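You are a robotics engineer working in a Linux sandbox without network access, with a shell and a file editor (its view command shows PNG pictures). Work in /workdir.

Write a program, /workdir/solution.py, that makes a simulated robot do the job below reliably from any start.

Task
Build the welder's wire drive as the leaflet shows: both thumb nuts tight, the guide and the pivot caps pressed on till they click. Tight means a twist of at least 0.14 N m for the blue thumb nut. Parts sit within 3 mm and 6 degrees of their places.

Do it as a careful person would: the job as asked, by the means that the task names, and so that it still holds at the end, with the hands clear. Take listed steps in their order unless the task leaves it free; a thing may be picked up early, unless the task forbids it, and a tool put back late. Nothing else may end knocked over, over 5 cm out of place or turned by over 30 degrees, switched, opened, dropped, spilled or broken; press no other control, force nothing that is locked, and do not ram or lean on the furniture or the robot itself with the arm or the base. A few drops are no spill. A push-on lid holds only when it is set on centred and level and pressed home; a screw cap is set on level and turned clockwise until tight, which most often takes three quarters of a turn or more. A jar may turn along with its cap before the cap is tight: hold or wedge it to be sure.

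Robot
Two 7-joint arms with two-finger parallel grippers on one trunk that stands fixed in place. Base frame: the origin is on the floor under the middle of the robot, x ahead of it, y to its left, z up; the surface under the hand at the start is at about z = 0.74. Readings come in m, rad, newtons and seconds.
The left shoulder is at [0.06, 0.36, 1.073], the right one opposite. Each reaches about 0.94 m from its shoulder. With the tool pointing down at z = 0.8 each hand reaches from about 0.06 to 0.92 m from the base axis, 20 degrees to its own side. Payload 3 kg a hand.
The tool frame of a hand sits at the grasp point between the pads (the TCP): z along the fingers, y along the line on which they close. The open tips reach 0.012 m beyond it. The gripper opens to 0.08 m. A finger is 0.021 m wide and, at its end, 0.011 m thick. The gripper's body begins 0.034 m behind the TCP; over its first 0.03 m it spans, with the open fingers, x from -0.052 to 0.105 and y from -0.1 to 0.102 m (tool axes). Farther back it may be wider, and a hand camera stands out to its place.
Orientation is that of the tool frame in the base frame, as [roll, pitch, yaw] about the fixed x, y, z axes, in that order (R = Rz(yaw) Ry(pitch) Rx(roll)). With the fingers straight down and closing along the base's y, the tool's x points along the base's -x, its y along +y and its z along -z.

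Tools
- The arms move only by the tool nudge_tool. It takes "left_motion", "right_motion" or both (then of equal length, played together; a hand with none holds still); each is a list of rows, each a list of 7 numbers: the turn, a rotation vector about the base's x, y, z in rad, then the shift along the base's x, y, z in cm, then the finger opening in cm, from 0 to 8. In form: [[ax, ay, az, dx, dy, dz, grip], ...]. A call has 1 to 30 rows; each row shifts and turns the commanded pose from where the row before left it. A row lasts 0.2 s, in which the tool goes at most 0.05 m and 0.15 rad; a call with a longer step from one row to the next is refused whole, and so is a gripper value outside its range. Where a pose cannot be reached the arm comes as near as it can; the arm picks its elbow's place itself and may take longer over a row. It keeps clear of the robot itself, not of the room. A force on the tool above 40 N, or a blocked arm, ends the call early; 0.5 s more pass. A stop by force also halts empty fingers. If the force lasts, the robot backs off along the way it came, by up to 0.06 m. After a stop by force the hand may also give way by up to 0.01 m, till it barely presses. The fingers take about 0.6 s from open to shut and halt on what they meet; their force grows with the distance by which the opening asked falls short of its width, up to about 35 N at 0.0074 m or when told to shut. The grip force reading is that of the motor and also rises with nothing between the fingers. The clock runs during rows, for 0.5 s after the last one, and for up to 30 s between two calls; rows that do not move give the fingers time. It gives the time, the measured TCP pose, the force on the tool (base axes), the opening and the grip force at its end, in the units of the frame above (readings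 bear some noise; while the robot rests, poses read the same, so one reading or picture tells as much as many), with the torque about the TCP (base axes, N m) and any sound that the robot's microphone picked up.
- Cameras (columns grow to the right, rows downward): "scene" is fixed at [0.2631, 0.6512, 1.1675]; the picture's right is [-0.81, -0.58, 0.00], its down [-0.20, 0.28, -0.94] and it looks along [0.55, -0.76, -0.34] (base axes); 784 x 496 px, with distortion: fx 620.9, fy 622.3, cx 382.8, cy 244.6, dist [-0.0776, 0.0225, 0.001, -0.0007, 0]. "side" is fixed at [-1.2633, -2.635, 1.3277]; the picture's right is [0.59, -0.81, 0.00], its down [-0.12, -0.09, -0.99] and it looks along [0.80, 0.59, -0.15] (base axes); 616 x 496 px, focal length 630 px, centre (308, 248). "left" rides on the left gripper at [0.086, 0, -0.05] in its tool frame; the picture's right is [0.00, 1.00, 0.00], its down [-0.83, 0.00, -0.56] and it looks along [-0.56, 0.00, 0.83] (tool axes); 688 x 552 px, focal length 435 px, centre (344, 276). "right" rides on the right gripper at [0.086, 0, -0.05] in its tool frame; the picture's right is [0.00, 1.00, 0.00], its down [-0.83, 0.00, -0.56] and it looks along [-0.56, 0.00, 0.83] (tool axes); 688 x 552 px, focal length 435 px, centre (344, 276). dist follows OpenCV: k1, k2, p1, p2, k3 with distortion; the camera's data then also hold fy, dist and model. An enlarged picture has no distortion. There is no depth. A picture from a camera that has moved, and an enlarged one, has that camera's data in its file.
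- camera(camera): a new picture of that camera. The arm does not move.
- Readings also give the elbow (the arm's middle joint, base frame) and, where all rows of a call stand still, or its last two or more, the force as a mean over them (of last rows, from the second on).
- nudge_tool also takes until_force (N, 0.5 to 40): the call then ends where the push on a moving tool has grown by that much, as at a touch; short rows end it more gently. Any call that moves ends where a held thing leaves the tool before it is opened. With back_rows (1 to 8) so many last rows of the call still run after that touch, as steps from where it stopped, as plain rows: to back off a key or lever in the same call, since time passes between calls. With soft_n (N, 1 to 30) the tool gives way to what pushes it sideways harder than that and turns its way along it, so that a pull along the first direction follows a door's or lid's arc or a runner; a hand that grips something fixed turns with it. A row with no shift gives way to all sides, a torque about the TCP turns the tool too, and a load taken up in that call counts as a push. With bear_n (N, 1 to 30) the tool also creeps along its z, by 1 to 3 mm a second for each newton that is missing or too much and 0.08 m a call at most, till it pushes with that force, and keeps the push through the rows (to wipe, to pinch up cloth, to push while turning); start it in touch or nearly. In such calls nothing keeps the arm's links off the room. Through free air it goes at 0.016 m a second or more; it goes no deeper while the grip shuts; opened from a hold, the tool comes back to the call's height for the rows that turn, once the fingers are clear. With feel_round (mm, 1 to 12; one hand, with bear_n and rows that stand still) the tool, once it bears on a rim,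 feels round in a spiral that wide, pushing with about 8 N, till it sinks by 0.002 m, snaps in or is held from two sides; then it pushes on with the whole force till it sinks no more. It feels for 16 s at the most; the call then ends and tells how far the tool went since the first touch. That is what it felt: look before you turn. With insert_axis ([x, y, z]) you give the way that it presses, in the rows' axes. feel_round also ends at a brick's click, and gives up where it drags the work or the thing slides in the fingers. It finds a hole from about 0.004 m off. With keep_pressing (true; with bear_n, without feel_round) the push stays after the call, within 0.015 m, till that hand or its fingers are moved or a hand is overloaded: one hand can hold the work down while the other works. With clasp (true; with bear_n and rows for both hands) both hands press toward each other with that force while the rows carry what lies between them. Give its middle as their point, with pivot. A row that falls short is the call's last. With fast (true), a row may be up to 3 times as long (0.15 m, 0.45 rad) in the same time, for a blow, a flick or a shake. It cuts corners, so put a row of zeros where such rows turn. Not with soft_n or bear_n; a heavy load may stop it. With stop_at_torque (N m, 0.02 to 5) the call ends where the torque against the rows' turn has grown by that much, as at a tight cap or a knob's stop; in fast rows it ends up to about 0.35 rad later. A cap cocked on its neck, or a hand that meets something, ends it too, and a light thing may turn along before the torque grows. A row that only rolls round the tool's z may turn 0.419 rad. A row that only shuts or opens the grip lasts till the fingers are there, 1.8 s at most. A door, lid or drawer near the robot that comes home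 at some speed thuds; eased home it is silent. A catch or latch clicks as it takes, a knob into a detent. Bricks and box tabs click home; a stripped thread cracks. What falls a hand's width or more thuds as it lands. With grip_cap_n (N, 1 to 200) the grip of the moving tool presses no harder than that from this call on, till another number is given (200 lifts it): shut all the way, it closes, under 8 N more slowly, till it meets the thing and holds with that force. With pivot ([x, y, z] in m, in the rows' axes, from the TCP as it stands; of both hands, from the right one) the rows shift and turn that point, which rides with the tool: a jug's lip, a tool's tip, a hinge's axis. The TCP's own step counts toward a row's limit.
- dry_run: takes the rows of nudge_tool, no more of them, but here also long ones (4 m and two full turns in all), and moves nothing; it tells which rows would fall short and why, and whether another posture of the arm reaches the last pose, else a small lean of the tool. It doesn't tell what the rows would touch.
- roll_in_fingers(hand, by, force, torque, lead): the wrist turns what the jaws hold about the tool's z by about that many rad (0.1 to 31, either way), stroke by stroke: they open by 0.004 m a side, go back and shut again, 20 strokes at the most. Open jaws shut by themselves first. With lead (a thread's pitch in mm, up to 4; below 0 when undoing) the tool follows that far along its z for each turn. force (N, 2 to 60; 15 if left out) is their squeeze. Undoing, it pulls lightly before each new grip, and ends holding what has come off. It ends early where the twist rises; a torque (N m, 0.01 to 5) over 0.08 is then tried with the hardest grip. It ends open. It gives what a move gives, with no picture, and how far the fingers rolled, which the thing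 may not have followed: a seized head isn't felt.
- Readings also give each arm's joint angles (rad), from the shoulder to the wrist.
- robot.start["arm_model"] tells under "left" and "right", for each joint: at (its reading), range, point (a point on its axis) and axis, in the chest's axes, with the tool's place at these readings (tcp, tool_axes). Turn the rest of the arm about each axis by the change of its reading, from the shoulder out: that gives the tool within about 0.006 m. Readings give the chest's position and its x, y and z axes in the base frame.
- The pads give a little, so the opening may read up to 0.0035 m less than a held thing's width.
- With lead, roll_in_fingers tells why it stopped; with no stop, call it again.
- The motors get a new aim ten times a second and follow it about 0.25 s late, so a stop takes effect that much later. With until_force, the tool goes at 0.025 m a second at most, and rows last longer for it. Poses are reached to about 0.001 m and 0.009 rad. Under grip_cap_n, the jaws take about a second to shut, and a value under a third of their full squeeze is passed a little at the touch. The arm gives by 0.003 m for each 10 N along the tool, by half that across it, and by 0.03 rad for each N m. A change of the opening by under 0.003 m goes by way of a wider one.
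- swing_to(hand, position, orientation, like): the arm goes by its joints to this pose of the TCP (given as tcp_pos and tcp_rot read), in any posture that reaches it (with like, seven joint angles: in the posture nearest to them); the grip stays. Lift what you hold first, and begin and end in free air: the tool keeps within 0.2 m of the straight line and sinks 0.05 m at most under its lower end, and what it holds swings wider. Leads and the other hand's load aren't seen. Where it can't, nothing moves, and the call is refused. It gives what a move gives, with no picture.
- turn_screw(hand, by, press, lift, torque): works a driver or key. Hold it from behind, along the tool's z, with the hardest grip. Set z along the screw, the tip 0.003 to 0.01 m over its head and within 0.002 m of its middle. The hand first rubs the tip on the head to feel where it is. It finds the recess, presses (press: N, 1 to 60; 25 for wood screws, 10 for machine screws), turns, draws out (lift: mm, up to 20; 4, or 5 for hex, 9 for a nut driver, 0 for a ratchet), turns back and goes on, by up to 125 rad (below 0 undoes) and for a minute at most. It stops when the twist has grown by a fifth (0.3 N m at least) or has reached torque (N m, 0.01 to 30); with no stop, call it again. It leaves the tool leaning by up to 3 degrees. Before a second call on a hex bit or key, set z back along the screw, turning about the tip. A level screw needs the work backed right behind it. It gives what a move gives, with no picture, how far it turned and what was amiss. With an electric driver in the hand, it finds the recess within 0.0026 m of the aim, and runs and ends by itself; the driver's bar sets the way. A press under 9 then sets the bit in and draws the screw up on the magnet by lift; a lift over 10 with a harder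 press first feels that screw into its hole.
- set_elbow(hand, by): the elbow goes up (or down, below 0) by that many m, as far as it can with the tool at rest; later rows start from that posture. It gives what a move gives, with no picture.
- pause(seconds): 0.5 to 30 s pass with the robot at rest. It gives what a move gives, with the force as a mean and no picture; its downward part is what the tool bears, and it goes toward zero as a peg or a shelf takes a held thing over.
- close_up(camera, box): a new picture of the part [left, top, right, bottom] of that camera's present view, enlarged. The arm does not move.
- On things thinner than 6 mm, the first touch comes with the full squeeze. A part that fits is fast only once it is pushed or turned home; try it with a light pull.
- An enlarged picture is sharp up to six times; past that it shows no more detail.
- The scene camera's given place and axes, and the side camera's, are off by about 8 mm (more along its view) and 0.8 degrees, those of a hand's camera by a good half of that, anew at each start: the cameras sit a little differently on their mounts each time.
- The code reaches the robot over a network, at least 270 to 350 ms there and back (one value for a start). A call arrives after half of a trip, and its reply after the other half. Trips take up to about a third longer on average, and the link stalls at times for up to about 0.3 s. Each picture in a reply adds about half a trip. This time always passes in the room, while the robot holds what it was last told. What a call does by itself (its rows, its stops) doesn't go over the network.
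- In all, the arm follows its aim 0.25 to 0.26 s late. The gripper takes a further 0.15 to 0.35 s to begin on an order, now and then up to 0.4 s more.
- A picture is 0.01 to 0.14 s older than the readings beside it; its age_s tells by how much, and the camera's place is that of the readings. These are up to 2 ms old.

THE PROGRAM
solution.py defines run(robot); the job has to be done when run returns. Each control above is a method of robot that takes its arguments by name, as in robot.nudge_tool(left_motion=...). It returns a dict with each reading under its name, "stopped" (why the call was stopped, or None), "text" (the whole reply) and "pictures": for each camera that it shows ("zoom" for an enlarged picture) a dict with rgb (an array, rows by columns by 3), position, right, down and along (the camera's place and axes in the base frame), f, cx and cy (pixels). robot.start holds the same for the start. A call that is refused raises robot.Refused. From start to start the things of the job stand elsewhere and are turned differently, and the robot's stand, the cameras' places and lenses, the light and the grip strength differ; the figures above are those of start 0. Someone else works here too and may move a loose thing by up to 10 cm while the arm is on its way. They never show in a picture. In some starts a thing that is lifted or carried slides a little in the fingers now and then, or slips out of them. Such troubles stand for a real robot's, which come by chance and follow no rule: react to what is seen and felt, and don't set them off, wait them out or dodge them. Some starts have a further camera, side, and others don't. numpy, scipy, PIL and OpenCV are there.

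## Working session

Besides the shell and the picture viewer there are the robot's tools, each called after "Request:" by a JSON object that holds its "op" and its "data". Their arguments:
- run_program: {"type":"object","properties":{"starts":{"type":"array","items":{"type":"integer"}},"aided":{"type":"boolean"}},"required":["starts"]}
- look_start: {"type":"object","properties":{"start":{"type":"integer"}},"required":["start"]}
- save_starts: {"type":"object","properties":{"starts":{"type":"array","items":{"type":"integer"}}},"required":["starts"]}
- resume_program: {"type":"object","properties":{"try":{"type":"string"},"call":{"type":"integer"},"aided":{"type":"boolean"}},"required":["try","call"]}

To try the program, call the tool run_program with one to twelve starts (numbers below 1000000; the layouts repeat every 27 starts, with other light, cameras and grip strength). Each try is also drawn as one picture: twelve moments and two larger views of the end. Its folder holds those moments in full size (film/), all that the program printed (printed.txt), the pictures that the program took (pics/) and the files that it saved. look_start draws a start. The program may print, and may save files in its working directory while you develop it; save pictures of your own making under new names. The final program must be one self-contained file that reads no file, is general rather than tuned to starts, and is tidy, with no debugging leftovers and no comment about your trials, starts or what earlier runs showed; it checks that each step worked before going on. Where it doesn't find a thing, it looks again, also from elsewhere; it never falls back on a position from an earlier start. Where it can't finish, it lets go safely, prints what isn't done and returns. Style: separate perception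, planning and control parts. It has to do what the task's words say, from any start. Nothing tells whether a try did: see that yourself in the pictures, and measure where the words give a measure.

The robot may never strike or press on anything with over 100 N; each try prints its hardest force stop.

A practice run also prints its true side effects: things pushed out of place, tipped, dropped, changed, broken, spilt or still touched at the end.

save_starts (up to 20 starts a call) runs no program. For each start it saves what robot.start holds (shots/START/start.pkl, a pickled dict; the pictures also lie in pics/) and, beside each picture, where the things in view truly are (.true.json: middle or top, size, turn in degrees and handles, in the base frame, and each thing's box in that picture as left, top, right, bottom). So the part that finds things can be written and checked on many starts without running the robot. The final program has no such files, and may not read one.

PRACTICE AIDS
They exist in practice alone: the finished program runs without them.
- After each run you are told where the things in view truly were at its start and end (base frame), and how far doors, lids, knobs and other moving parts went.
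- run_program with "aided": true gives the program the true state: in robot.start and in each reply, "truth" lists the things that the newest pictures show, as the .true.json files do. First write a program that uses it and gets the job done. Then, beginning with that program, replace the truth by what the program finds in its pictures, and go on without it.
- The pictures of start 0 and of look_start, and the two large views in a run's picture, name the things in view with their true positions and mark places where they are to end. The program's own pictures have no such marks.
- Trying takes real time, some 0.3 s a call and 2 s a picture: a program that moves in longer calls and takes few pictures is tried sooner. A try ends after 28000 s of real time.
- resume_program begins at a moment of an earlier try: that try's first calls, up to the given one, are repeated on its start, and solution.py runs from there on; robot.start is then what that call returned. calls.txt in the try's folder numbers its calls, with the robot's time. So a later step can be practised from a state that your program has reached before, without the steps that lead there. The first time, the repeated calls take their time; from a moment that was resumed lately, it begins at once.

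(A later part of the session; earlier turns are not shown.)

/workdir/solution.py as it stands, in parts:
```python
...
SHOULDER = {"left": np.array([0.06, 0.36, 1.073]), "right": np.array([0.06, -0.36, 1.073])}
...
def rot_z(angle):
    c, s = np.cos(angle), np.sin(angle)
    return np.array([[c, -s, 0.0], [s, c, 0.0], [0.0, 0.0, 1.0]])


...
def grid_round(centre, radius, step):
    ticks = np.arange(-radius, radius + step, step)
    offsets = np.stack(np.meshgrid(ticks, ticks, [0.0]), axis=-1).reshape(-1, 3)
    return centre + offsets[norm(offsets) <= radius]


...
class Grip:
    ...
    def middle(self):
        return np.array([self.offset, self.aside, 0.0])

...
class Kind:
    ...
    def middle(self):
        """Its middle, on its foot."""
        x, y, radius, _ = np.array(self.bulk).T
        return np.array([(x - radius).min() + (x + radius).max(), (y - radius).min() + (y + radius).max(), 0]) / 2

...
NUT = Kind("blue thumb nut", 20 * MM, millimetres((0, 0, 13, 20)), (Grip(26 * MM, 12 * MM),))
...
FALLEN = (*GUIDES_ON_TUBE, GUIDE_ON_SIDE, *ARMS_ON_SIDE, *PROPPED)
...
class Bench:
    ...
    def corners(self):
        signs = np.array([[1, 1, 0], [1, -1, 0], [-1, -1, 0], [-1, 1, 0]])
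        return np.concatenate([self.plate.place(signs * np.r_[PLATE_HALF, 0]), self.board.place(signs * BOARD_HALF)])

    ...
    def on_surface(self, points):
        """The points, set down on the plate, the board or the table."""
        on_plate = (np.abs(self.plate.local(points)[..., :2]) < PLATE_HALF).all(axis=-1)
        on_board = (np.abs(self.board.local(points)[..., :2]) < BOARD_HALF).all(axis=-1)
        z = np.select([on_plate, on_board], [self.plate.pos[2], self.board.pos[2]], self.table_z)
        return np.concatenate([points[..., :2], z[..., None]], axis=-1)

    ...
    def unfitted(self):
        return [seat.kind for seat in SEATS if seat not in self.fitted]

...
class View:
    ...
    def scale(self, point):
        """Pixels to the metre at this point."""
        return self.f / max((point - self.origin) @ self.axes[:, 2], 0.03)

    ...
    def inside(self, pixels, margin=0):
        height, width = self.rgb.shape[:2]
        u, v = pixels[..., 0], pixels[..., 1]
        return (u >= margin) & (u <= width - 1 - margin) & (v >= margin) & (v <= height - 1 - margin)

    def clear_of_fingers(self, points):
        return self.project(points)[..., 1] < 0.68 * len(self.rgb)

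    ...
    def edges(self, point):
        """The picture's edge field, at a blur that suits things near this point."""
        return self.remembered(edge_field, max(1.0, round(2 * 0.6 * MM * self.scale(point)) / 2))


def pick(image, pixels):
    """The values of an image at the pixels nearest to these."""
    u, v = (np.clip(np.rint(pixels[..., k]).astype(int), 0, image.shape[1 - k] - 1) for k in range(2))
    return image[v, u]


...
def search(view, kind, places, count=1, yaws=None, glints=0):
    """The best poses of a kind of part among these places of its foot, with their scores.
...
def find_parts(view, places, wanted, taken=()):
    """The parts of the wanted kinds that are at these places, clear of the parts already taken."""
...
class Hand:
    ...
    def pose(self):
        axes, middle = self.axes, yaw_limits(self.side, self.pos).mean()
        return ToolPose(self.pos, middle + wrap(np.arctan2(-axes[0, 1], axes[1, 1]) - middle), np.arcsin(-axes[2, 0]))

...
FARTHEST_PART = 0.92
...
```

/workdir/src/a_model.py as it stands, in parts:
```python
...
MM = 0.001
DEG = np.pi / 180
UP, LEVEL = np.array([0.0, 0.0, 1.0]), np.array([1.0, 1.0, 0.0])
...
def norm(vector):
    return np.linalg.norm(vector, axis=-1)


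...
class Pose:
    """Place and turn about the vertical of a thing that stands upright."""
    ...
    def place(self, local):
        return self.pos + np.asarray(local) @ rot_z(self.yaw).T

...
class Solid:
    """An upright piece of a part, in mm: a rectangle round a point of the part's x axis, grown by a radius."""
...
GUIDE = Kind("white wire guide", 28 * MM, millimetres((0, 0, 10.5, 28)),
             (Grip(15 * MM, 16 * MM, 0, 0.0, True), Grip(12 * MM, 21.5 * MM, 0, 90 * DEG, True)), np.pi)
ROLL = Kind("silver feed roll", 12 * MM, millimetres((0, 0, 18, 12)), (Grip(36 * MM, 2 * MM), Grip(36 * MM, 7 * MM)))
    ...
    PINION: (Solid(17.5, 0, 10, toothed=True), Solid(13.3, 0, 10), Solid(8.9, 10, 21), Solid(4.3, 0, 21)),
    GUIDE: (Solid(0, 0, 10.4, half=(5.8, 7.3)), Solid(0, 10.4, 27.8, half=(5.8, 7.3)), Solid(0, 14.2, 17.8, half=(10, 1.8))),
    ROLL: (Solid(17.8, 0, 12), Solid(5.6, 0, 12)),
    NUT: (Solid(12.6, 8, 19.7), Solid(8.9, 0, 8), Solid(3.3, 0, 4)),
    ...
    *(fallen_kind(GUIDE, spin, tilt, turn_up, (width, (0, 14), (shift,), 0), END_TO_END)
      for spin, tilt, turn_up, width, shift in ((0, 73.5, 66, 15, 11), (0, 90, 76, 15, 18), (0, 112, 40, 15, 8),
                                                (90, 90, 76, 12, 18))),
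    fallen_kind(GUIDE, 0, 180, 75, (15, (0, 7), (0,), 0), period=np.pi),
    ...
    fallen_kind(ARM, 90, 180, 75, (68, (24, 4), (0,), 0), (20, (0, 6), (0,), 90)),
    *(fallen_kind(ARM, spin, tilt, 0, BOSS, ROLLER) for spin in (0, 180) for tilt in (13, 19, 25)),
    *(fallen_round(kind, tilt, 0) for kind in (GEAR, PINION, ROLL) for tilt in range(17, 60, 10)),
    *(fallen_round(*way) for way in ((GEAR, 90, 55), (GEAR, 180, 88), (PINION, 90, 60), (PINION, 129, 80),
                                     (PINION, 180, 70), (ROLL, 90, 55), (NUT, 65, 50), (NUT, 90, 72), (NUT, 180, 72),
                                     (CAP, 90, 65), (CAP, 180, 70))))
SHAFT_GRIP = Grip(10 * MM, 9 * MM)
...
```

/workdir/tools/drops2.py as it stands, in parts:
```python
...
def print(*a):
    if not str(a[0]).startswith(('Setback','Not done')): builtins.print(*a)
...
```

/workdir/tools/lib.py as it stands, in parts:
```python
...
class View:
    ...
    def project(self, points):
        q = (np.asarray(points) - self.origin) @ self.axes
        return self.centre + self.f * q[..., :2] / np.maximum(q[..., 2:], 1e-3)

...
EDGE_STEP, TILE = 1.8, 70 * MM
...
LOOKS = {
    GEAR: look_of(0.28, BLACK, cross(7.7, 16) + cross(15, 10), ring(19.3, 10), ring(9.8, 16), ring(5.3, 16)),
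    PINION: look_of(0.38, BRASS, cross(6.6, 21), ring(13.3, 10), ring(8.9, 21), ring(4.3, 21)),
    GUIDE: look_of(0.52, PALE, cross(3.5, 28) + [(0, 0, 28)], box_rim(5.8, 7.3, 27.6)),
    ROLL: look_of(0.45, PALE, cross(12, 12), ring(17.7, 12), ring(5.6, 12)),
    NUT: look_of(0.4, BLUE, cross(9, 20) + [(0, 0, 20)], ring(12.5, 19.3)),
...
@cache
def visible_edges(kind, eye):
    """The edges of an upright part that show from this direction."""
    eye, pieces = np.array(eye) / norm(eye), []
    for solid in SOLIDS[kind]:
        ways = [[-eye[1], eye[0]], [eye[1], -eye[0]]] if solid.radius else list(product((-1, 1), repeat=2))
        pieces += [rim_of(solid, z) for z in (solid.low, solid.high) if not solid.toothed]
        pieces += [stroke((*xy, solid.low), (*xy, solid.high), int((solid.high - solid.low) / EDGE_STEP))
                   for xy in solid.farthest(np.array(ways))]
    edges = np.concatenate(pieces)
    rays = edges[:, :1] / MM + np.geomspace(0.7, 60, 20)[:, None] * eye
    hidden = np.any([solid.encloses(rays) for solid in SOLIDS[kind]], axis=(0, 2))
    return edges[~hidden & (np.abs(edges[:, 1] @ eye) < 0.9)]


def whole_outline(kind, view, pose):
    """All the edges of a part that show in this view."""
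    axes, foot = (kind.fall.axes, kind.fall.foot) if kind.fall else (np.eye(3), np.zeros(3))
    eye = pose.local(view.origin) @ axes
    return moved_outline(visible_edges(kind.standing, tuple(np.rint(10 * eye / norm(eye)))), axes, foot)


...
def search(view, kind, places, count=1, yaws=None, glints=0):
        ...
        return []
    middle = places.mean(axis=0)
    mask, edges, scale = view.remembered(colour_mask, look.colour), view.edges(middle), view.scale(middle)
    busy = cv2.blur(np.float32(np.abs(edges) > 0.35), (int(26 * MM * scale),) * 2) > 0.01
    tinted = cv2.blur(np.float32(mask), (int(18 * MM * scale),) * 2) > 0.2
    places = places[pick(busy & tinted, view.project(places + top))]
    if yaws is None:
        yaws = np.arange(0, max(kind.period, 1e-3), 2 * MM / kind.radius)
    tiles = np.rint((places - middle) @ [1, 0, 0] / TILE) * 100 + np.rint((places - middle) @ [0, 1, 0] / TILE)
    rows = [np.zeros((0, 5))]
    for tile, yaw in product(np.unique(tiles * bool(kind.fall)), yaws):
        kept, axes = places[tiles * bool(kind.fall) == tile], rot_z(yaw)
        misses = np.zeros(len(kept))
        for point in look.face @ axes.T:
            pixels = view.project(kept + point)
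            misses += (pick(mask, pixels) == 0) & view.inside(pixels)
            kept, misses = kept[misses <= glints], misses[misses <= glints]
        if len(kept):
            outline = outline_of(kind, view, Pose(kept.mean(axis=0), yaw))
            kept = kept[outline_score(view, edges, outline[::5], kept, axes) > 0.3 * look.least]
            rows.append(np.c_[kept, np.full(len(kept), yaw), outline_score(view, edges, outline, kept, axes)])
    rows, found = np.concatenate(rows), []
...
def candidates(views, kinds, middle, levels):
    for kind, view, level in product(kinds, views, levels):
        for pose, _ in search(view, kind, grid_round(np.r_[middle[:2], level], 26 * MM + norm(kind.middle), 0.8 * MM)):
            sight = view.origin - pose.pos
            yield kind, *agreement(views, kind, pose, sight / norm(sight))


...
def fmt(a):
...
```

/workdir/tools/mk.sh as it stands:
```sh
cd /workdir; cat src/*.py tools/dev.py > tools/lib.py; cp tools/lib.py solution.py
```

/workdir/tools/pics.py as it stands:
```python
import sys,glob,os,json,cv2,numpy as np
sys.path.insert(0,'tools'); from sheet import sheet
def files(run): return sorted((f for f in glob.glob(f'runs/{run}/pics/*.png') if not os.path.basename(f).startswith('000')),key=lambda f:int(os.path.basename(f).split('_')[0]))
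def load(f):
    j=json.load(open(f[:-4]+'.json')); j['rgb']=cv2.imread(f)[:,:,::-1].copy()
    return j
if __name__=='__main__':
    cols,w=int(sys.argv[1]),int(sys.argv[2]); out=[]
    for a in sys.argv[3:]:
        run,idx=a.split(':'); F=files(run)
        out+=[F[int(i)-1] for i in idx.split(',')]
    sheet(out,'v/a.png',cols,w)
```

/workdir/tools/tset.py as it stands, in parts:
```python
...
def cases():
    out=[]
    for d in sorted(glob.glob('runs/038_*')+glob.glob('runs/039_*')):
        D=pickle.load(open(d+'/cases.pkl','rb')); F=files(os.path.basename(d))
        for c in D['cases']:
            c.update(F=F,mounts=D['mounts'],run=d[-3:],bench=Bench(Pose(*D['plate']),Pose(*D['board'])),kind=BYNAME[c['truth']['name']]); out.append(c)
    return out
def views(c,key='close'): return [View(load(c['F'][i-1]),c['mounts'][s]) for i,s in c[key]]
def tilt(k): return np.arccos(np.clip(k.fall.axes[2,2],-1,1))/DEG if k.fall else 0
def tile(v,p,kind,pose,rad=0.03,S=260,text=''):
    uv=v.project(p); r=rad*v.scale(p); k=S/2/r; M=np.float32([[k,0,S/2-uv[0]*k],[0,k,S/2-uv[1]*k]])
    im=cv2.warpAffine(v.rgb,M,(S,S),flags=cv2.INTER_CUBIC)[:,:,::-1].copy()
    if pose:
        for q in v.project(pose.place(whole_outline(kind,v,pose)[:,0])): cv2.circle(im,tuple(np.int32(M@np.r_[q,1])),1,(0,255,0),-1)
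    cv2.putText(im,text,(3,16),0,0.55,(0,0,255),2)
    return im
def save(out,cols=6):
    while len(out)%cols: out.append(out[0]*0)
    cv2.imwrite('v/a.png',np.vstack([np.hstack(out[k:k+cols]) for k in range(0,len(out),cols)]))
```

```bash
cd /workdir && cat /tmp/bash_jobs.1000/d19c5512afd2/stdout /tmp/bash_jobs.1000/d19c5512afd2/stderr; cat > tools/t_rank.py <<'E'
from tset import *
C=cases(); R=pickle.load(open('/tmp/cand.pkl','rb')); K=list(LOOKS)
def ok(c,k,pos,yaw):
    T=c['truth']['tilt']; t=tilt(k)
    if c['kind'] is ROLL: T=min(T,180-T)
    ctr=Pose(pos,yaw).place(k.middle)
    return abs(T-t)<(13 if T else 1) and norm((ctr-c['truth']['centre'])[:2])<6*MM
if __name__=='__main__':
  for b in (0,0.1,0.2,0.3,None):
    good=0; bad=[]
    for n,(c,(r,_)) in enumerate(zip(C,R)):
        if not r: bad.append((n,None)); continue
        x=max(r,key=lambda x:((x[3]-b)*x[4]).sum() if b is not None else x[3].mean())
        if ok(c,K[x[0]],x[1],x[2]): good+=1
        else: bad.append((n,fmt(c['kind']),c['truth']['tilt'],round(tilt(K[x[0]])),round(float(x[3].mean()),2)))
    print(b,good,len(C),bad)
  import collections; G=collections.defaultdict(list)
  for c,(r,_) in zip(C,R):
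    if r:
        x=max(r,key=lambda x:((x[3]-0.2)*x[4]).sum())
        if ok(c,K[x[0]],x[1],x[2]): G[fmt(K[x[0]])].append(f"{x[3].mean():.2f}/{x[3].min():.2f}/{(x[1][2]-c['truth']['foot_top_z'][0])/MM:.0f}")
  for k in sorted(G): print(k,*G[k])
E
python3 tools/t_rank.py
```

```text
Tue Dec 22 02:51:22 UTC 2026
110 11.38137427893552 49.869534969329834

real	10m38.170s
user	20m43.548s
sys	0m0.957s
0 97 110 [(6, 'nut', 0, 180, 0.4), (20, 'guide', 0, 180, 0.28), (21, 'cap', 0, 180, 0.63), (30, 'cap', 0, 180, 0.62), (31, 'guide', 90, 112, 0.28), (35, 'nut', 0, 180, 0.41), (41, 'guide', 90, 90, 0.26), (56, 'guide', 0, 180, 0.42), (60, 'arm', 153, 180, 0.33), (72, 'cap', 0, 180, 0.64), (78, 'nut', 77, 180, 0.33), (82, 'cap', 0, 180, 0.64), (87, 'guide', 0, 180, 0.48)]
0.1 104 110 [(20, 'guide', 0, 180, 0.28), (31, 'guide', 90, 112, 0.28), (41, 'guide', 90, 90, 0.26), (56, 'guide', 0, 180, 0.42), (60, 'arm', 153, 180, 0.33), (87, 'guide', 0, 180, 0.48)]
0.2 104 110 [(31, 'guide', 90, 112, 0.28), (41, 'guide', 90, 90, 0.26), (56, 'guide', 0, 180, 0.42), (60, 'arm', 153, 180, 0.33), (78, 'nut', 77, 0, 0.47), (87, 'guide', 0, 180, 0.48)]
0.3 104 110 [(31, 'guide', 90, 112, 0.28), (41, 'guide', 90, 90, 0.26), (56, 'guide', 0, 180, 0.42), (60, 'arm', 153, 180, 0.33), (78, 'nut', 77, 0, 0.47), (87, 'guide', 0, 180, 0.48)]
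None 97 110 [(1, 'nut', 180, 0, 0.71), (15, 'cap', 180, 0, 0.65), (31, 'guide', 90, 74, 0.3), (41, 'guide', 90, 90, 0.26), (45, 'nut', 180, 0, 0.63), (56, 'guide', 0, 180, 0.42), (60, 'arm', 153, 180, 0.33), (67, 'cap', 180, 0, 0.65), (78, 'nut', 77, 0, 0.47), (87, 'guide', 0, 180, 0.48), (90, 'nut', 180, 0, 0.72), (99, 'nut', 180, 0, 0.68), (105, 'nut', 180, 0, 0.6)]
arm 0.62/0.61/1 0.41/0.00/1 0.63/0.56/1
armF112s-93 0.57/0.55/4
armF112s93 0.51/0.36/2
armF180s90 0.66/0.59/2 0.70/0.66/2 0.43/0.00/-0 0.62/0.59/1
armF90s-86 0.52/0.43/4 0.49/0.46/-1 0.55/0.50/3
cap 0.81/0.79/-0 0.80/0.76/-1 0.76/0.74/0 0.74/0.73/2 0.81/0.81/-1 0.82/0.80/-2 0.79/0.79/-0 0.79/0.78/-1
capF180 0.64/0.30/-0 0.83/0.80/-0 0.81/0.79/-1 0.62/0.31/-0 0.80/0.79/-0
capF90 0.50/0.10/5 0.73/0.67/4 0.71/0.58/2 0.78/0.74/3
gear 0.44/0.41/-1 0.41/0.08/-0 0.51/0.42/-1 0.48/0.38/0 0.51/0.50/-1 0.50/0.47/-1 0.58/0.51/-1 0.53/0.46/-0 0.49/0.44/-1 0.42/0.21/-1 0.60/0.59/0
gearF180 0.43/0.34/0 0.40/0.24/-0 0.47/0.40/-0 0.50/0.43/-2 0.49/0.48/-1 0.44/0.40/-1 0.45/0.31/-1
gearF27 0.45/0.42/6 0.46/0.41/4
gearF57 0.43/0.37/7 0.55/0.42/3
gearF90 0.52/0.42/5
guide 0.29/0.01/-1
guideF90s90 0.40/0.35/-1 0.45/0.41/1 0.53/0.45/1
nut 0.69/0.67/-1 0.72/0.66/-1 0.73/0.69/0 0.69/0.66/-1 0.55/0.43/1 0.73/0.72/-1 0.71/0.70/-1
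nutF180 0.69/0.65/-0 0.63/0.57/-0 0.64/0.60/-1 0.70/0.63/-1 0.67/0.64/1 0.49/0.19/-1
nutF65 0.59/0.54/9 0.56/0.52/6 0.62/0.56/5 0.63/0.51/8 0.54/0.49/8
nutF90 0.59/0.54/2 0.57/0.52/5
pinion 0.59/0.58/-0 0.62/0.54/-1 0.53/0.51/-1 0.64/0.56/-1 0.59/0.54/-1 0.42/0.12/-1 0.61/0.57/-1 0.65/0.57/-1
pinionF129 0.59/0.59/8
roll 0.79/0.70/-0 0.71/0.62/-0 0.67/0.56/-1 0.73/0.65/0 0.66/0.57/-0 0.77/0.71/-1 0.73/0.72/-1 0.68/0.65/-1 0.43/0.00/-2 0.65/0.56/-1 0.68/0.66/-1 0.71/0.63/1 0.71/0.58/-1 0.64/0.52/0 0.74/0.71/-1
rollF57 0.58/0.43/1 0.60/0.47/2
rollF90 0.60/0.55/5 0.53/0.45/8
```

```bash
cd /workdir && cat > tools/t_show.py <<'E'
from t_rank import *
out=[]
for n in map(int,sys.argv[2:]):
    c=C[n]; V=views(c); x=max(R[n][0],key=lambda x:((x[3]-0.2)*x[4]).sum()); k=K[x[0]]
    print(n,c['truth'],fmt(k),x[1]/MM,x[3])
    out+=[tile(v,np.array(c['truth']['centre']),k,Pose(x[1],x[2]) if sys.argv[1]=='1' else None,c['kind'].radius+0.014,S=250,text=f"{n} {c['truth']['tilt']} {fmt(k)}") for v in V]
save(out,6)
E
python3 tools/t_show.py 0 $(python3 -c "
import sys; sys.path.insert(0,'tools')
from tset import *
print(*[n for n,c in enumerate(cases()) if c['kind'] is GUIDE])") 60 78 | cut -c1-260
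```

```text
20 {'name': 'white wire guide', 'centre': [0.826, 0.167, 0.8], 'size': [0.021, 0.015, 0.028], 'yaw': 152.0, 'tilt': 0, 'foot_top_z': [0.786, 0.814]} guide [825.64 164.64 784.6 ] [0.53 0.01 0.31]
31 {'name': 'white wire guide', 'centre': [0.858, 0.343, 0.749], 'size': [0.021, 0.015, 0.028], 'yaw': 57.0, 'tilt': 90, 'foot_top_z': [0.736, 0.762]} guideF112 [855.76 351.73 740.97] [0.28 0.53 0.04]
41 {'name': 'white wire guide', 'centre': [0.667, 0.115, 0.749], 'size': [0.021, 0.015, 0.028], 'yaw': 135.0, 'tilt': 90, 'foot_top_z': [0.736, 0.762]} guideF90 [688.72 115.46 786.71] [0.35 0.38 0.05]
49 {'name': 'white wire guide', 'centre': [0.824, -0.159, 0.747], 'size': [0.021, 0.015, 0.028], 'yaw': -30.0, 'tilt': 90, 'foot_top_z': [0.74, 0.755]} guideF90s90 [ 822.62 -158.1   738.85] [0.42 0.35 0.44]
56 {'name': 'white wire guide', 'centre': [0.719, 0.269, 0.8], 'size': [0.021, 0.015, 0.028], 'yaw': 117.0, 'tilt': 0, 'foot_top_z': [0.786, 0.814]} guideF180 [718.84 269.97 784.67] [0.4  0.44 0.41]
75 {'name': 'white wire guide', 'centre': [0.818, -0.296, 0.747], 'size': [0.021, 0.015, 0.028], 'yaw': -109.0, 'tilt': 90, 'foot_top_z': [0.74, 0.755]} guideF90s90 [ 817.62 -296.19  740.7 ] [0.49 0.45 0.41]
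87 {'name': 'white wire guide', 'centre': [0.764, -0.068, 0.774], 'size': [0.021, 0.015, 0.028], 'yaw': -126.0, 'tilt': 0, 'foot_top_z': [0.76, 0.788]} guideF180 [763.52 -67.79 761.02] [0.44 0.46 0.53]
108 {'name': 'white wire guide', 'centre': [0.637, 0.148, 0.747], 'size': [0.021, 0.015, 0.028], 'yaw': 56.0, 'tilt': 90, 'foot_top_z': [0.74, 0.755]} guideF90s90 [637.2  146.39 741.02] [0.52 0.63 0.45]
60 {'name': 'red pressure arm', 'centre': [0.681, 0.08, 0.761], 'size': [0.068, 0.026, 0.026], 'yaw': 67.0, 'tilt': 153, 'foot_top_z': [0.733, 0.789]} armF180s90 [681.73  83.35 732.56] [0.23 0.42 0.34]
78 {'name': 'blue thumb nut', 'centre': [0.829, 0.133, 0.753], 'size': [0.026, 0.026, 0.02], 'yaw': 142.0, 'tilt': 77, 'foot_top_z': [0.733, 0.773]} nut [832.63 136.83 735.01] [0.56 0.44 0.42]
```

View /workdir/v/a.png

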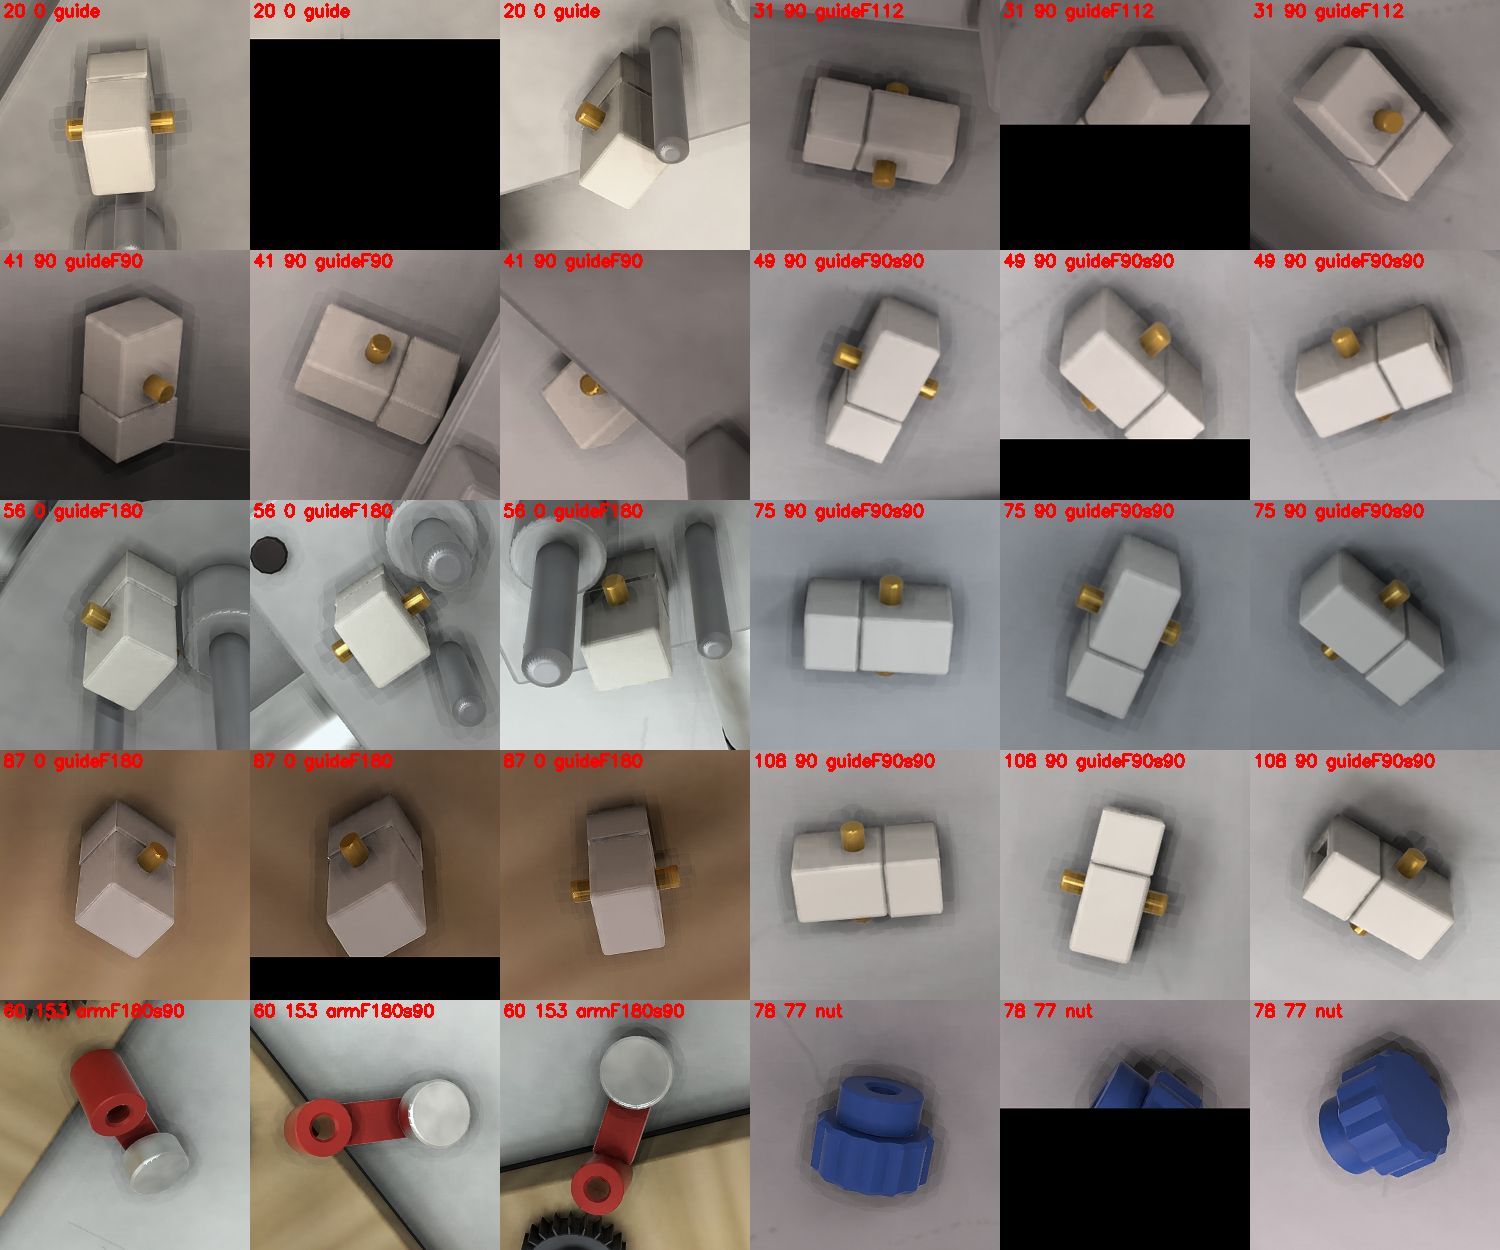

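```bash
cd /workdir && cat > /tmp/o.py <<'E'
import sys; sys.path.insert(0,'/workdir/tools')
from t_rank import *
out=[]
for n,k in ((87,GUIDE),(108,None),(75,None)):
    c=C[n]; V=views(c); x=max([x for x in R[n][0] if k is None or K[x[0]] is k],key=lambda x:((x[3]-0.2)*x[4]).sum()); k=K[x[0]]
    print(n,fmt(k),x[1]/MM,x[2]/DEG,x[3],x[4])
    out+=[tile(v,np.array(c['truth']['centre']),k,Pose(x[1],x[2]),0.02,S=420) for v in V]
save(out,3)
E
python3 /tmp/o.py
```

```text
87 guide [763.96 -68.38 759.38] 52.5674090600784 [0.36 0.39 0.52] [129 129 141]
108 guideF90s90 [637.2  146.39 741.02] 325.40445436047037 [0.52 0.63 0.45] [141 103 139]
75 guideF90s90 [ 817.62 -296.19  740.7 ] 161.70222718023518 [0.49 0.45 0.41] [182 141 138]
```

View /workdir/v/a.png

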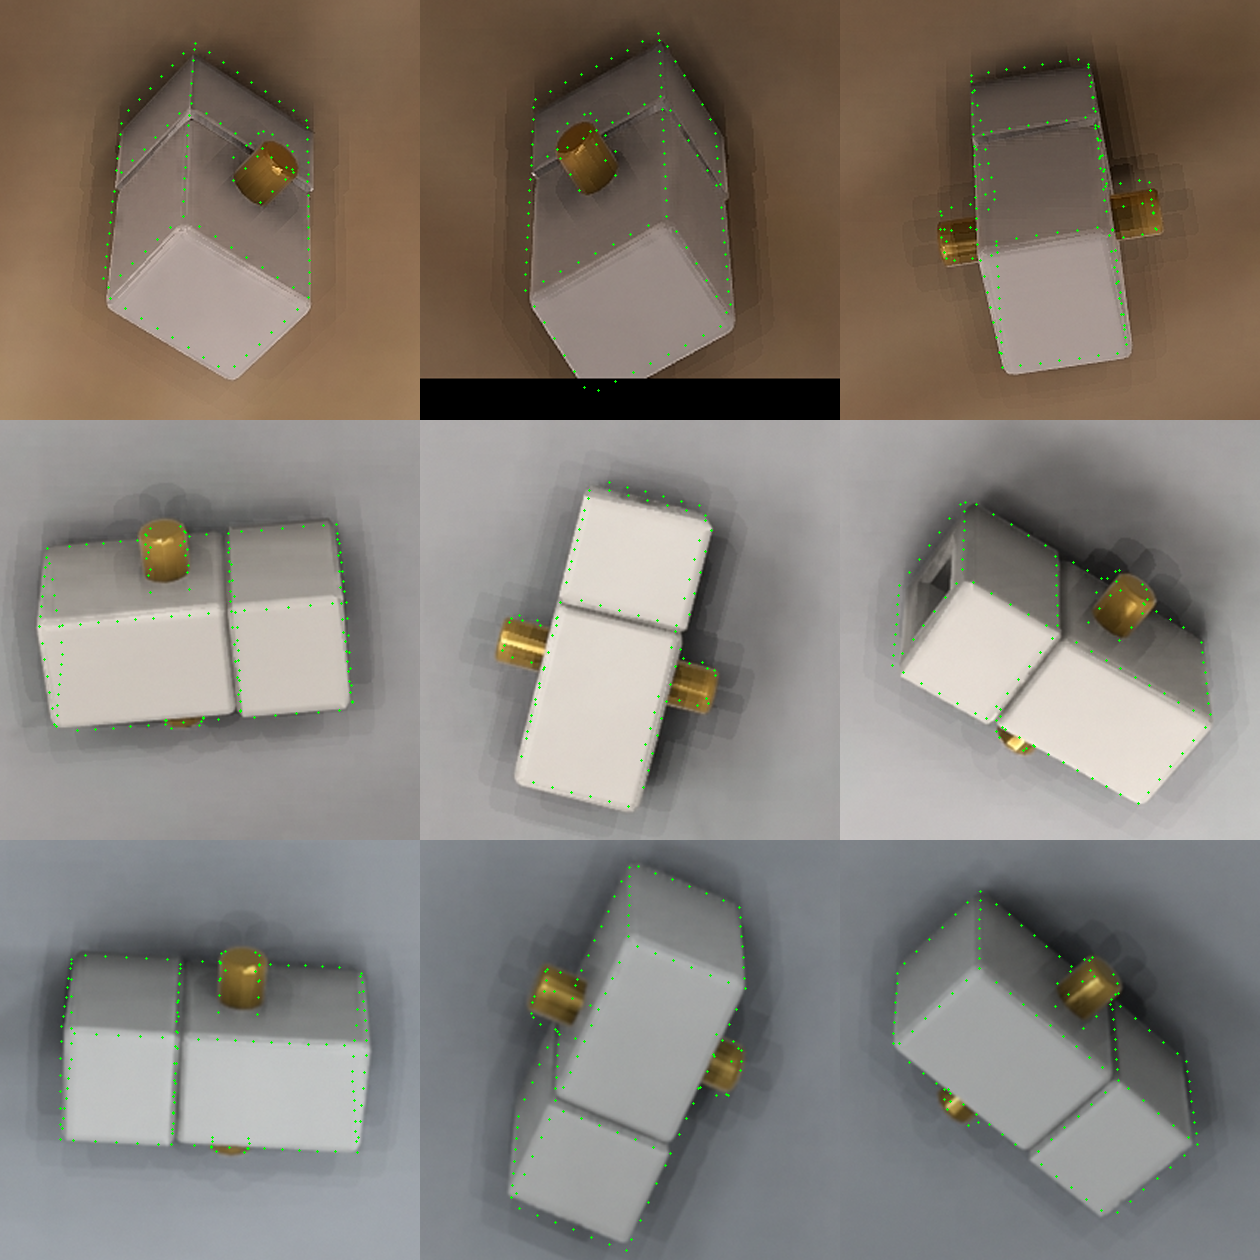

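```bash
cd /workdir && python3 - <<'E'
import sys; sys.path.insert(0,'tools'); from ed import *
sub(A,'''    GUIDE: (Solid(0, 0, 10.4, half=(5.8, 7.3)), Solid(0, 10.4, 27.8, half=(5.8, 7.3)), Solid(0, 14.2, 17.8, half=(10, 1.8))),
''','''    GUIDE: (Solid(0, 0.2, 9.9, half=(5.8, 7.3)), Solid(0, 11.1, 27.8, half=(5.8, 7.3)),
            Solid(0, 14.2, 17.8, half=(10.3, 1.8)), Solid(0, 0.2, 9, half=(3.2, 4.6))),
''')
sub(A,'''((0, 73.5, 66, 15, 11), (0, 90, 76, 15, 18), (0, 112, 40, 15, 8),
                                                (90, 90, 76, 12, 18))),''','''((0, 73.5, 66, 15, 11), (0, 112, 40, 15, 8), (90, 90, 76, 12, 18),
                                                (38, 90, 76, 18, 18), (-38, 90, 76, 18, 18))),''')
sub(A,"for tilt in (13, 19, 25)),","for tilt in (13, 19, 25, 155)),")
sub(A,"(NUT, 65, 50), (NUT, 90, 72), (NUT, 180, 72),\n                                     ","(NUT, 65, 50), (NUT, 77, 60), (NUT, 90, 72),\n                                     (NUT, 180, 72), ")
sub(B,'''    tiles = np.rint((places - middle) @ [1, 0, 0] / TILE) * 100 + np.rint((places - middle) @ [0, 1, 0] / TILE)
    rows = [np.zeros((0, 5))]
    for tile, yaw in product(np.unique(tiles * bool(kind.fall)), yaws):
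        kept, axes = places[tiles * bool(kind.fall) == tile], rot_z(yaw)
        misses = np.zeros(len(kept))
''','''    tiles = np.rint((places - middle) / TILE) @ [100, 1, 0] * bool(kind.fall)
    rows = [np.zeros((0, 5))]
    for kept, yaw in product([places[tiles == tile] for tile in np.unique(tiles)], yaws):
        axes, misses = rot_z(yaw), np.zeros(len(kept))
''')
sub(B,"grid_round(np.r_[middle[:2], level], 26 * MM + norm(kind.middle), 0.8 * MM)","grid_round(np.r_[middle[:2], level], 26 * MM + norm(kind.middle), 1.2 * MM)")
E
sh tools/mk.sh; cp final/solution.py solution.py
cat > tools/t_wide.py <<'E'
from tset import *
from multiprocessing import Pool
C=cases()
def one(n):
    c=C[n]; v=views(c,'wide')[-1]; bench=c['bench']; t=time.time(); ctr=np.array(c['truth']['centre'])
    places=bench.on_surface(grid_round(bench.corners().mean(axis=0),0.38,1.2*MM))
    distance=np.minimum(*(norm(places[:,:2]-s[:2]) for s in SHOULDER.values()))
    places=places[(distance<FARTHEST_PART)&(places[:,0]<bench.far_edge+50*MM)]
    up=find_parts(v,places,bench.unfitted()); t1=time.time()
    known=[p.pose.place(p.kind.middle) for p in up if norm((p.pose.place(p.kind.middle)-ctr)[:2])>0.02]+[np.array(d['truth']['centre']) for d in C[:n] if d['run']==c['run']]
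    places=places[v.clear_of_fingers(places)]; rows=[]
    for k in FALLEN:
        if k.standing is c['kind']: rows+=[(fmt(k),p.pos,p.yaw,s,len(whole_outline(k,v,p))) for p,s in search(v,k,places,5)]
    true=[r for r in rows if norm((r[1]-ctr)[:2])<0.018]
    fake=[r for r in rows if norm((r[1]-ctr)[:2])>0.035 and all(norm((r[1]-q)[:2])>0.028 for q in known)]
    b=lambda R:max(R,key=lambda r:r[3]) if R else ('-',np.zeros(3),0,0,0)
    T,F=b(true),b(fake)
    print(n,fmt(c['kind']),c['truth']['tilt'],'up' if any(p.kind is c['kind'] and norm((p.pose.place(p.kind.middle)-ctr)[:2])<0.02 for p in up) else '--',f'{T[0]} {T[3]:.2f} | {F[0]} {F[3]:.2f}',np.round(F[1]/MM),f'{t1-t:.0f}+{time.time()-t1:.0f}s',flush=True)
if __name__=='__main__':
    idx=[n for n,c in enumerate(C) if c['truth']['tilt']>5 and not (c['kind'] is ROLL and c['truth']['tilt']==180)]
    if len(sys.argv)>1: idx=[n for n in idx if fmt(C[n]['kind']) in sys.argv[1:]]
    with Pool(2) as P: P.map(one,idx,1)
E
export OMP_NUM_THREADS=1 OPENBLAS_NUM_THREADS=1; time timeout 560 python3 tools/t_wide.py | sort -k2,2 -k3,3n
```

```text
43 arm 90 -- armF90s-86 0.45 | armF155s180 0.36 [ 808. -129.  761.] 3+8s
57 arm 90 -- armF90s-86 0.43 | armF13s180 0.30 [827. -17. 759.] 1+3s
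85 arm 90 -- armF90s-86 0.44 | - 0.00 [0. 0. 0.] 1+2s
64 arm 112 -- armF112s93 0.52 | - 0.00 [0. 0. 0.] 1+2s
91 arm 112 -- armF112s-93 0.50 | - 0.00 [0. 0. 0.] 2+2s
60 arm 153 -- armF155 0.39 | - 0.00 [0. 0. 0.] 2+2s
10 arm 178 -- armF180s90 0.66 | armF25s180 0.18 [ 613. -182.  740.] 2+2s
26 arm 178 -- armF13s180 0.33 | - 0.00 [0. 0. 0.] 1+1s
65 arm 178 -- armF180s90 0.50 | armF19s180 0.25 [715. 413. 740.] 2+4s
9 arm 178 -- - 0.00 | armF25s180 0.24 [840. -43. 760.] 1+2s
16 cap 90 up capF90 0.70 | - 0.00 [0. 0. 0.] 2+0s
24 cap 90 -- - 0.00 | - 0.00 [0. 0. 0.] 1+0s
79 cap 90 up capF90 0.64 | - 0.00 [0. 0. 0.] 2+0s
8 cap 90 -- capF90 0.66 | - 0.00 [0. 0. 0.] 2+0s
15 cap 180 up capF180 0.81 | - 0.00 [0. 0. 0.] 1+0s
44 cap 180 -- capF180 0.58 | capF90 0.07 [740. -40. 760.] 2+0s
59 cap 180 -- capF90 0.46 | - 0.00 [0. 0. 0.] 3+0s
67 cap 180 -- capF90 0.49 | - 0.00 [0. 0. 0.] 1+0s
97 cap 180 -- capF180 0.61 | - 0.00 [0. 0. 0.] 1+0s
88 gear 28 -- gearF27 0.46 | gearF47 0.54 [653. -17. 740.] 2+30s
23 gear 31 -- gearF27 0.47 | gearF57 0.67 [ 586. -176.  739.] 2+19s
38 gear 54 -- gearF47 0.39 | gearF57 0.48 [ 563. -219.  741.] 2+11s
80 gear 55 -- gearF47 0.35 | gearF90 0.48 [751.  18. 760.] 1+11s
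54 gear 90 -- gearF57 0.37 | gearF90 0.63 [869. 322. 739.] 1+40s
107 gear 180 -- gearF180 0.54 | gearF47 0.66 [700. -35. 740.] 3+36s
18 gear 180 -- gearF180 0.44 | gearF90 0.64 [453.  85. 740.] 3+18s
40 gear 180 -- gearF180 0.50 | gearF37 0.55 [712. 266. 741.] 1+9s
5 gear 180 -- gearF180 0.47 | gearF57 0.61 [649. 227. 740.] 3+37s
61 gear 180 -- gearF180 0.49 | gearF57 0.62 [484.  53. 739.] 3+39s
94 gear 180 -- gearF180 0.41 | gearF47 0.59 [591.  21. 740.] 3+39s
98 gear 180 -- gearF180 0.25 | gearF57 0.58 [604.  42. 740.] 3+38s
108 guide 90 up guideF90s90 0.39 | guideF74 0.47 [ 510. -128.  740.] 3+26s
31 guide 90 -- guideF112 0.24 | guideF90s90 0.35 [732. 314. 740.] 1+22s
41 guide 90 -- guideF90s38 0.44 | guideF90s-38 0.33 [721. 173. 787.] 2+28s
49 guide 90 up guideF112 0.42 | guideF90s38 0.28 [ 605. -146.  740.] 1+10s
75 guide 90 -- - 0.00 | guideF112 0.26 [ 787. -216.  740.] 0+7s
53 nut 65 up nutF65 0.56 | - 0.00 [0. 0. 0.] 1+0s
58 nut 65 up nutF65 0.51 | - 0.00 [0. 0. 0.] 2+0s
69 nut 65 up nutF65 0.48 | nutF90 0.30 [503. 431. 740.] 3+1s
19 nut 66 up nutF65 0.60 | nutF90 0.50 [476.  29. 739.] 2+0s
25 nut 70 up nutF77 0.60 | - 0.00 [0. 0. 0.] 2+1s
78 nut 77 up nutF77 0.59 | - 0.00 [0. 0. 0.] 1+0s
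47 nut 90 up nutF90 0.43 | - 0.00 [0. 0. 0.] 1+0s
77 nut 90 up nutF65 0.50 | nutF65 0.25 [475.  42. 740.] 2+0s
1 nut 180 up nutF180 0.69 | nutF77 0.30 [480.  53. 740.] 2+1s
105 nut 180 -- - 0.00 | - 0.00 [0. 0. 0.] 1+0s
45 nut 180 up nutF65 0.66 | nutF65 0.65 [695.  25. 760.] 1+1s
68 nut 180 up nutF77 0.53 | - 0.00 [0. 0. 0.] 1+0s
90 nut 180 up nutF180 0.63 | nutF90 0.49 [473. -28. 740.] 3+0s
99 nut 180 up nutF65 0.63 | - 0.00 [0. 0. 0.] 1+0s
86 pinion 129 -- pinionF129 0.57 | pinionF57 0.60 [605.  58. 740.] 2+15s
0 roll 55 -- rollF57 0.59 | rollF57 0.44 [ 705. -190.  740.] 2+16s
36 roll 90 -- rollF47 0.44 | rollF57 0.57 [592. -67. 741.] 2+21s
96 roll 90 -- rollF27 0.24 | rollF90 0.52 [686. 393. 786.] 2+36s
17 roll 125 -- rollF37 0.81 | rollF90 0.65 [794. 189. 740.] 3+40s
real	5m48.956s
user	11m7.823s
sys	0m6.164s
```

```bash
cd /workdir && cat > /tmp/o.py <<'E'
import sys; sys.path.insert(0,'/workdir/tools')
from tset import *
C=cases(); N={fmt(k):k for k in LOOKS}; out=[]
for n,k,p in ((88,'gearF47',[653,-17,740]),(23,'gearF57',[586,-176,739]),(54,'gearF90',[869,322,739]),(107,'gearF47',[700,-35,740]),(18,'gearF90',[453,85,740]),(40,'gearF37',[712,266,741]),(5,'gearF57',[649,227,740]),(94,'gearF47',[591,21,740]),
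  (108,'guideF74',[510,-128,740]),(19,'nutF90',[476,29,739]),(86,'pinionF57',[605,58,740]),(36,'rollF57',[592,-67,741]),(96,'rollF90',[686,393,786]),(17,'rollF90',[794,189,740]),(9,'armF180s90',None),(24,'capF90',None),(75,'guideF90s90',None),(105,'nutF180',None)):
    v=views(C[n],'wide')[-1]; k=N[k]; p=np.array(p)*MM if p else np.r_[C[n]['truth']['centre'][:2],0.74]
    r=search(v,k,grid_round(p,3*MM,1.2*MM)); print(n,np.round(v.project(p)),r and round(r[0][1],2))
    out.append(tile(v,p+0.01*UP,k,r[0][0] if r else None,0.06,S=250,text=f'{n} {fmt(k)}'))
save(out,6)
E
python3 /tmp/o.py | tr '\n' ';'
```

```text
88 [ 63. 181.] 0.54;23 [162. 192.] 0.67;54 [230. 354.] 0.56;107 [ 18. 343.] 0.71;18 [607. 277.] 0.6;40 [262. 374.] 0.55;5 [442. 230.] 0.49;94 [ 98. 333.] 0.6;108 [ 11. 229.] 0.41;19 [673. 217.] 0.49;86 [ 30. 226.] 0.6;36 [487. 325.] 0.56;96 [338. 261.] 0.55;17 [642. 360.] 0.64;9 [225. 246.] 0.6;24 [532. 290.] 0.61;75 [306. 245.] 0.44;105 [625. 251.] 0.6;
```

View /workdir/v/a.png

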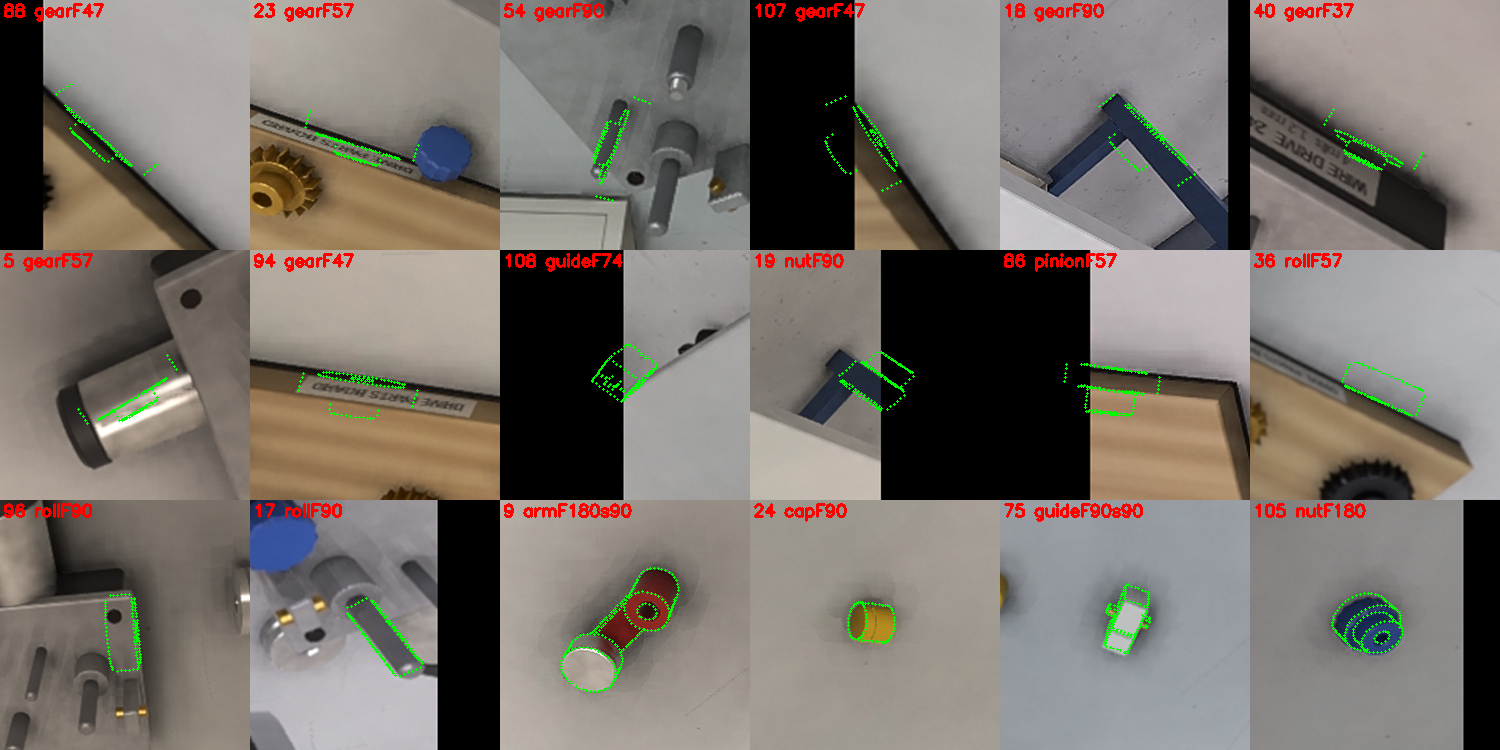

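```bash
cd /workdir && python3 - <<'E'
import sys; sys.path.insert(0,'tools'); from ed import *
sub(B,'''    return edges[~hidden & (np.abs(edges[:, 1] @ eye) < 0.9)]
''','''    return evened(edges[~hidden], eye)
''')
sub(B,'''@cache
def visible_edges''','''def evened(edges, eye):
    """The edges, spaced anew so that they weigh alike in all directions of the picture; a straight line won't match."""
    across = edges[:, 1] @ np.linalg.svd(eye[None])[2][1:].T @ [1, 1j]
    lengths, directions = np.abs(across), np.exp(2j * np.angle(across))
    weights = np.cumsum(lengths * (1 - (directions * np.average(directions, weights=lengths).conj()).real))
    count = int(lengths.sum())
    return edges[np.searchsorted(weights, (np.arange(count) + 0.5) / count * weights[-1])]


@cache
def visible_edges''')
E
sh tools/mk.sh; cp final/solution.py solution.py
cat > /tmp/o.py <<'E'
import sys; sys.path.insert(0,'/workdir/tools')
from tset import *
import collections
C=cases(); G=collections.defaultdict(list); frac=collections.defaultdict(list)
def varied(edges,size):
    strong=edges*(np.abs(edges)>0.25)
    a,b,c=(cv2.blur(np.float32(x),(size,size)) for x in (np.abs(strong),strong.real,strong.imag))
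    return a-np.hypot(b,c)
for c in C:
    p=np.array(c['truth']['centre'])
    for v in views(c,'wide')[-1:]+views(c):
        if not v.inside(v.project(p),30): continue
        wide=v.f<440
        m=varied(v.edges(p),int(2*c['kind'].radius*v.scale(p)))
        G[fmt(c['kind']),wide].append(float(pick(m,v.project(p))))
        if wide: frac[fmt(c['kind'])].append([(m[:375]>t).mean() for t in (0.02,0.04,0.06)]+[(cv2.blur(np.float32(np.abs(v.edges(p))>0.35),(int(26*MM*v.scale(p)),)*2)[:375]>0.01).mean()])
for k in sorted(G): print(k,np.sort(G[k])[:5],np.median(G[k]))
for k in frac: print(k,np.mean(frac[k],axis=0))
E
python3 /tmp/o.py
```

```text
('arm', False) [0.12 0.14 0.15 0.15 0.16] 0.21697978675365448
('arm', True) [0.2  0.2  0.2  0.21 0.22] 0.22966136783361435
('cap', False) [0.01 0.27 0.29 0.3  0.31] 0.4043891429901123
('cap', True) [0.32 0.35 0.39 0.39 0.41] 0.5243930816650391
('gear', False) [0.32 0.33 0.33 0.34 0.34] 0.43304577469825745
('gear', True) [0.24 0.27 0.32 0.34 0.35] 0.40971502661705017
('guide', False) [0.08 0.25 0.25 0.25 0.27] 0.3317558467388153
('guide', True) [0.32 0.34 0.37 0.39 0.4 ] 0.39605361223220825
('nut', False) [0.24 0.26 0.27 0.28 0.28] 0.4208119809627533
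('nut', True) [0.15 0.32 0.33 0.34 0.34] 0.4214975833892822
('pinion', False) [0.46 0.46 0.5  0.5  0.51] 0.5525146126747131
('pinion', True) [0.48 0.49 0.5  0.52 0.52] 0.5205371379852295
('roll', False) [0.2  0.22 0.24 0.25 0.25] 0.3221204876899719
('roll', True) [0.26 0.26 0.28 0.29 0.29] 0.32378578186035156
roll [0.36 0.29 0.25 0.51]
nut [0.31 0.24 0.2  0.53]
cap [0.24 0.18 0.15 0.49]
pinion [0.36 0.29 0.26 0.56]
gear [0.42 0.35 0.31 0.55]
arm [0.51 0.43 0.37 0.52]
guide [0.25 0.18 0.16 0.46]
```

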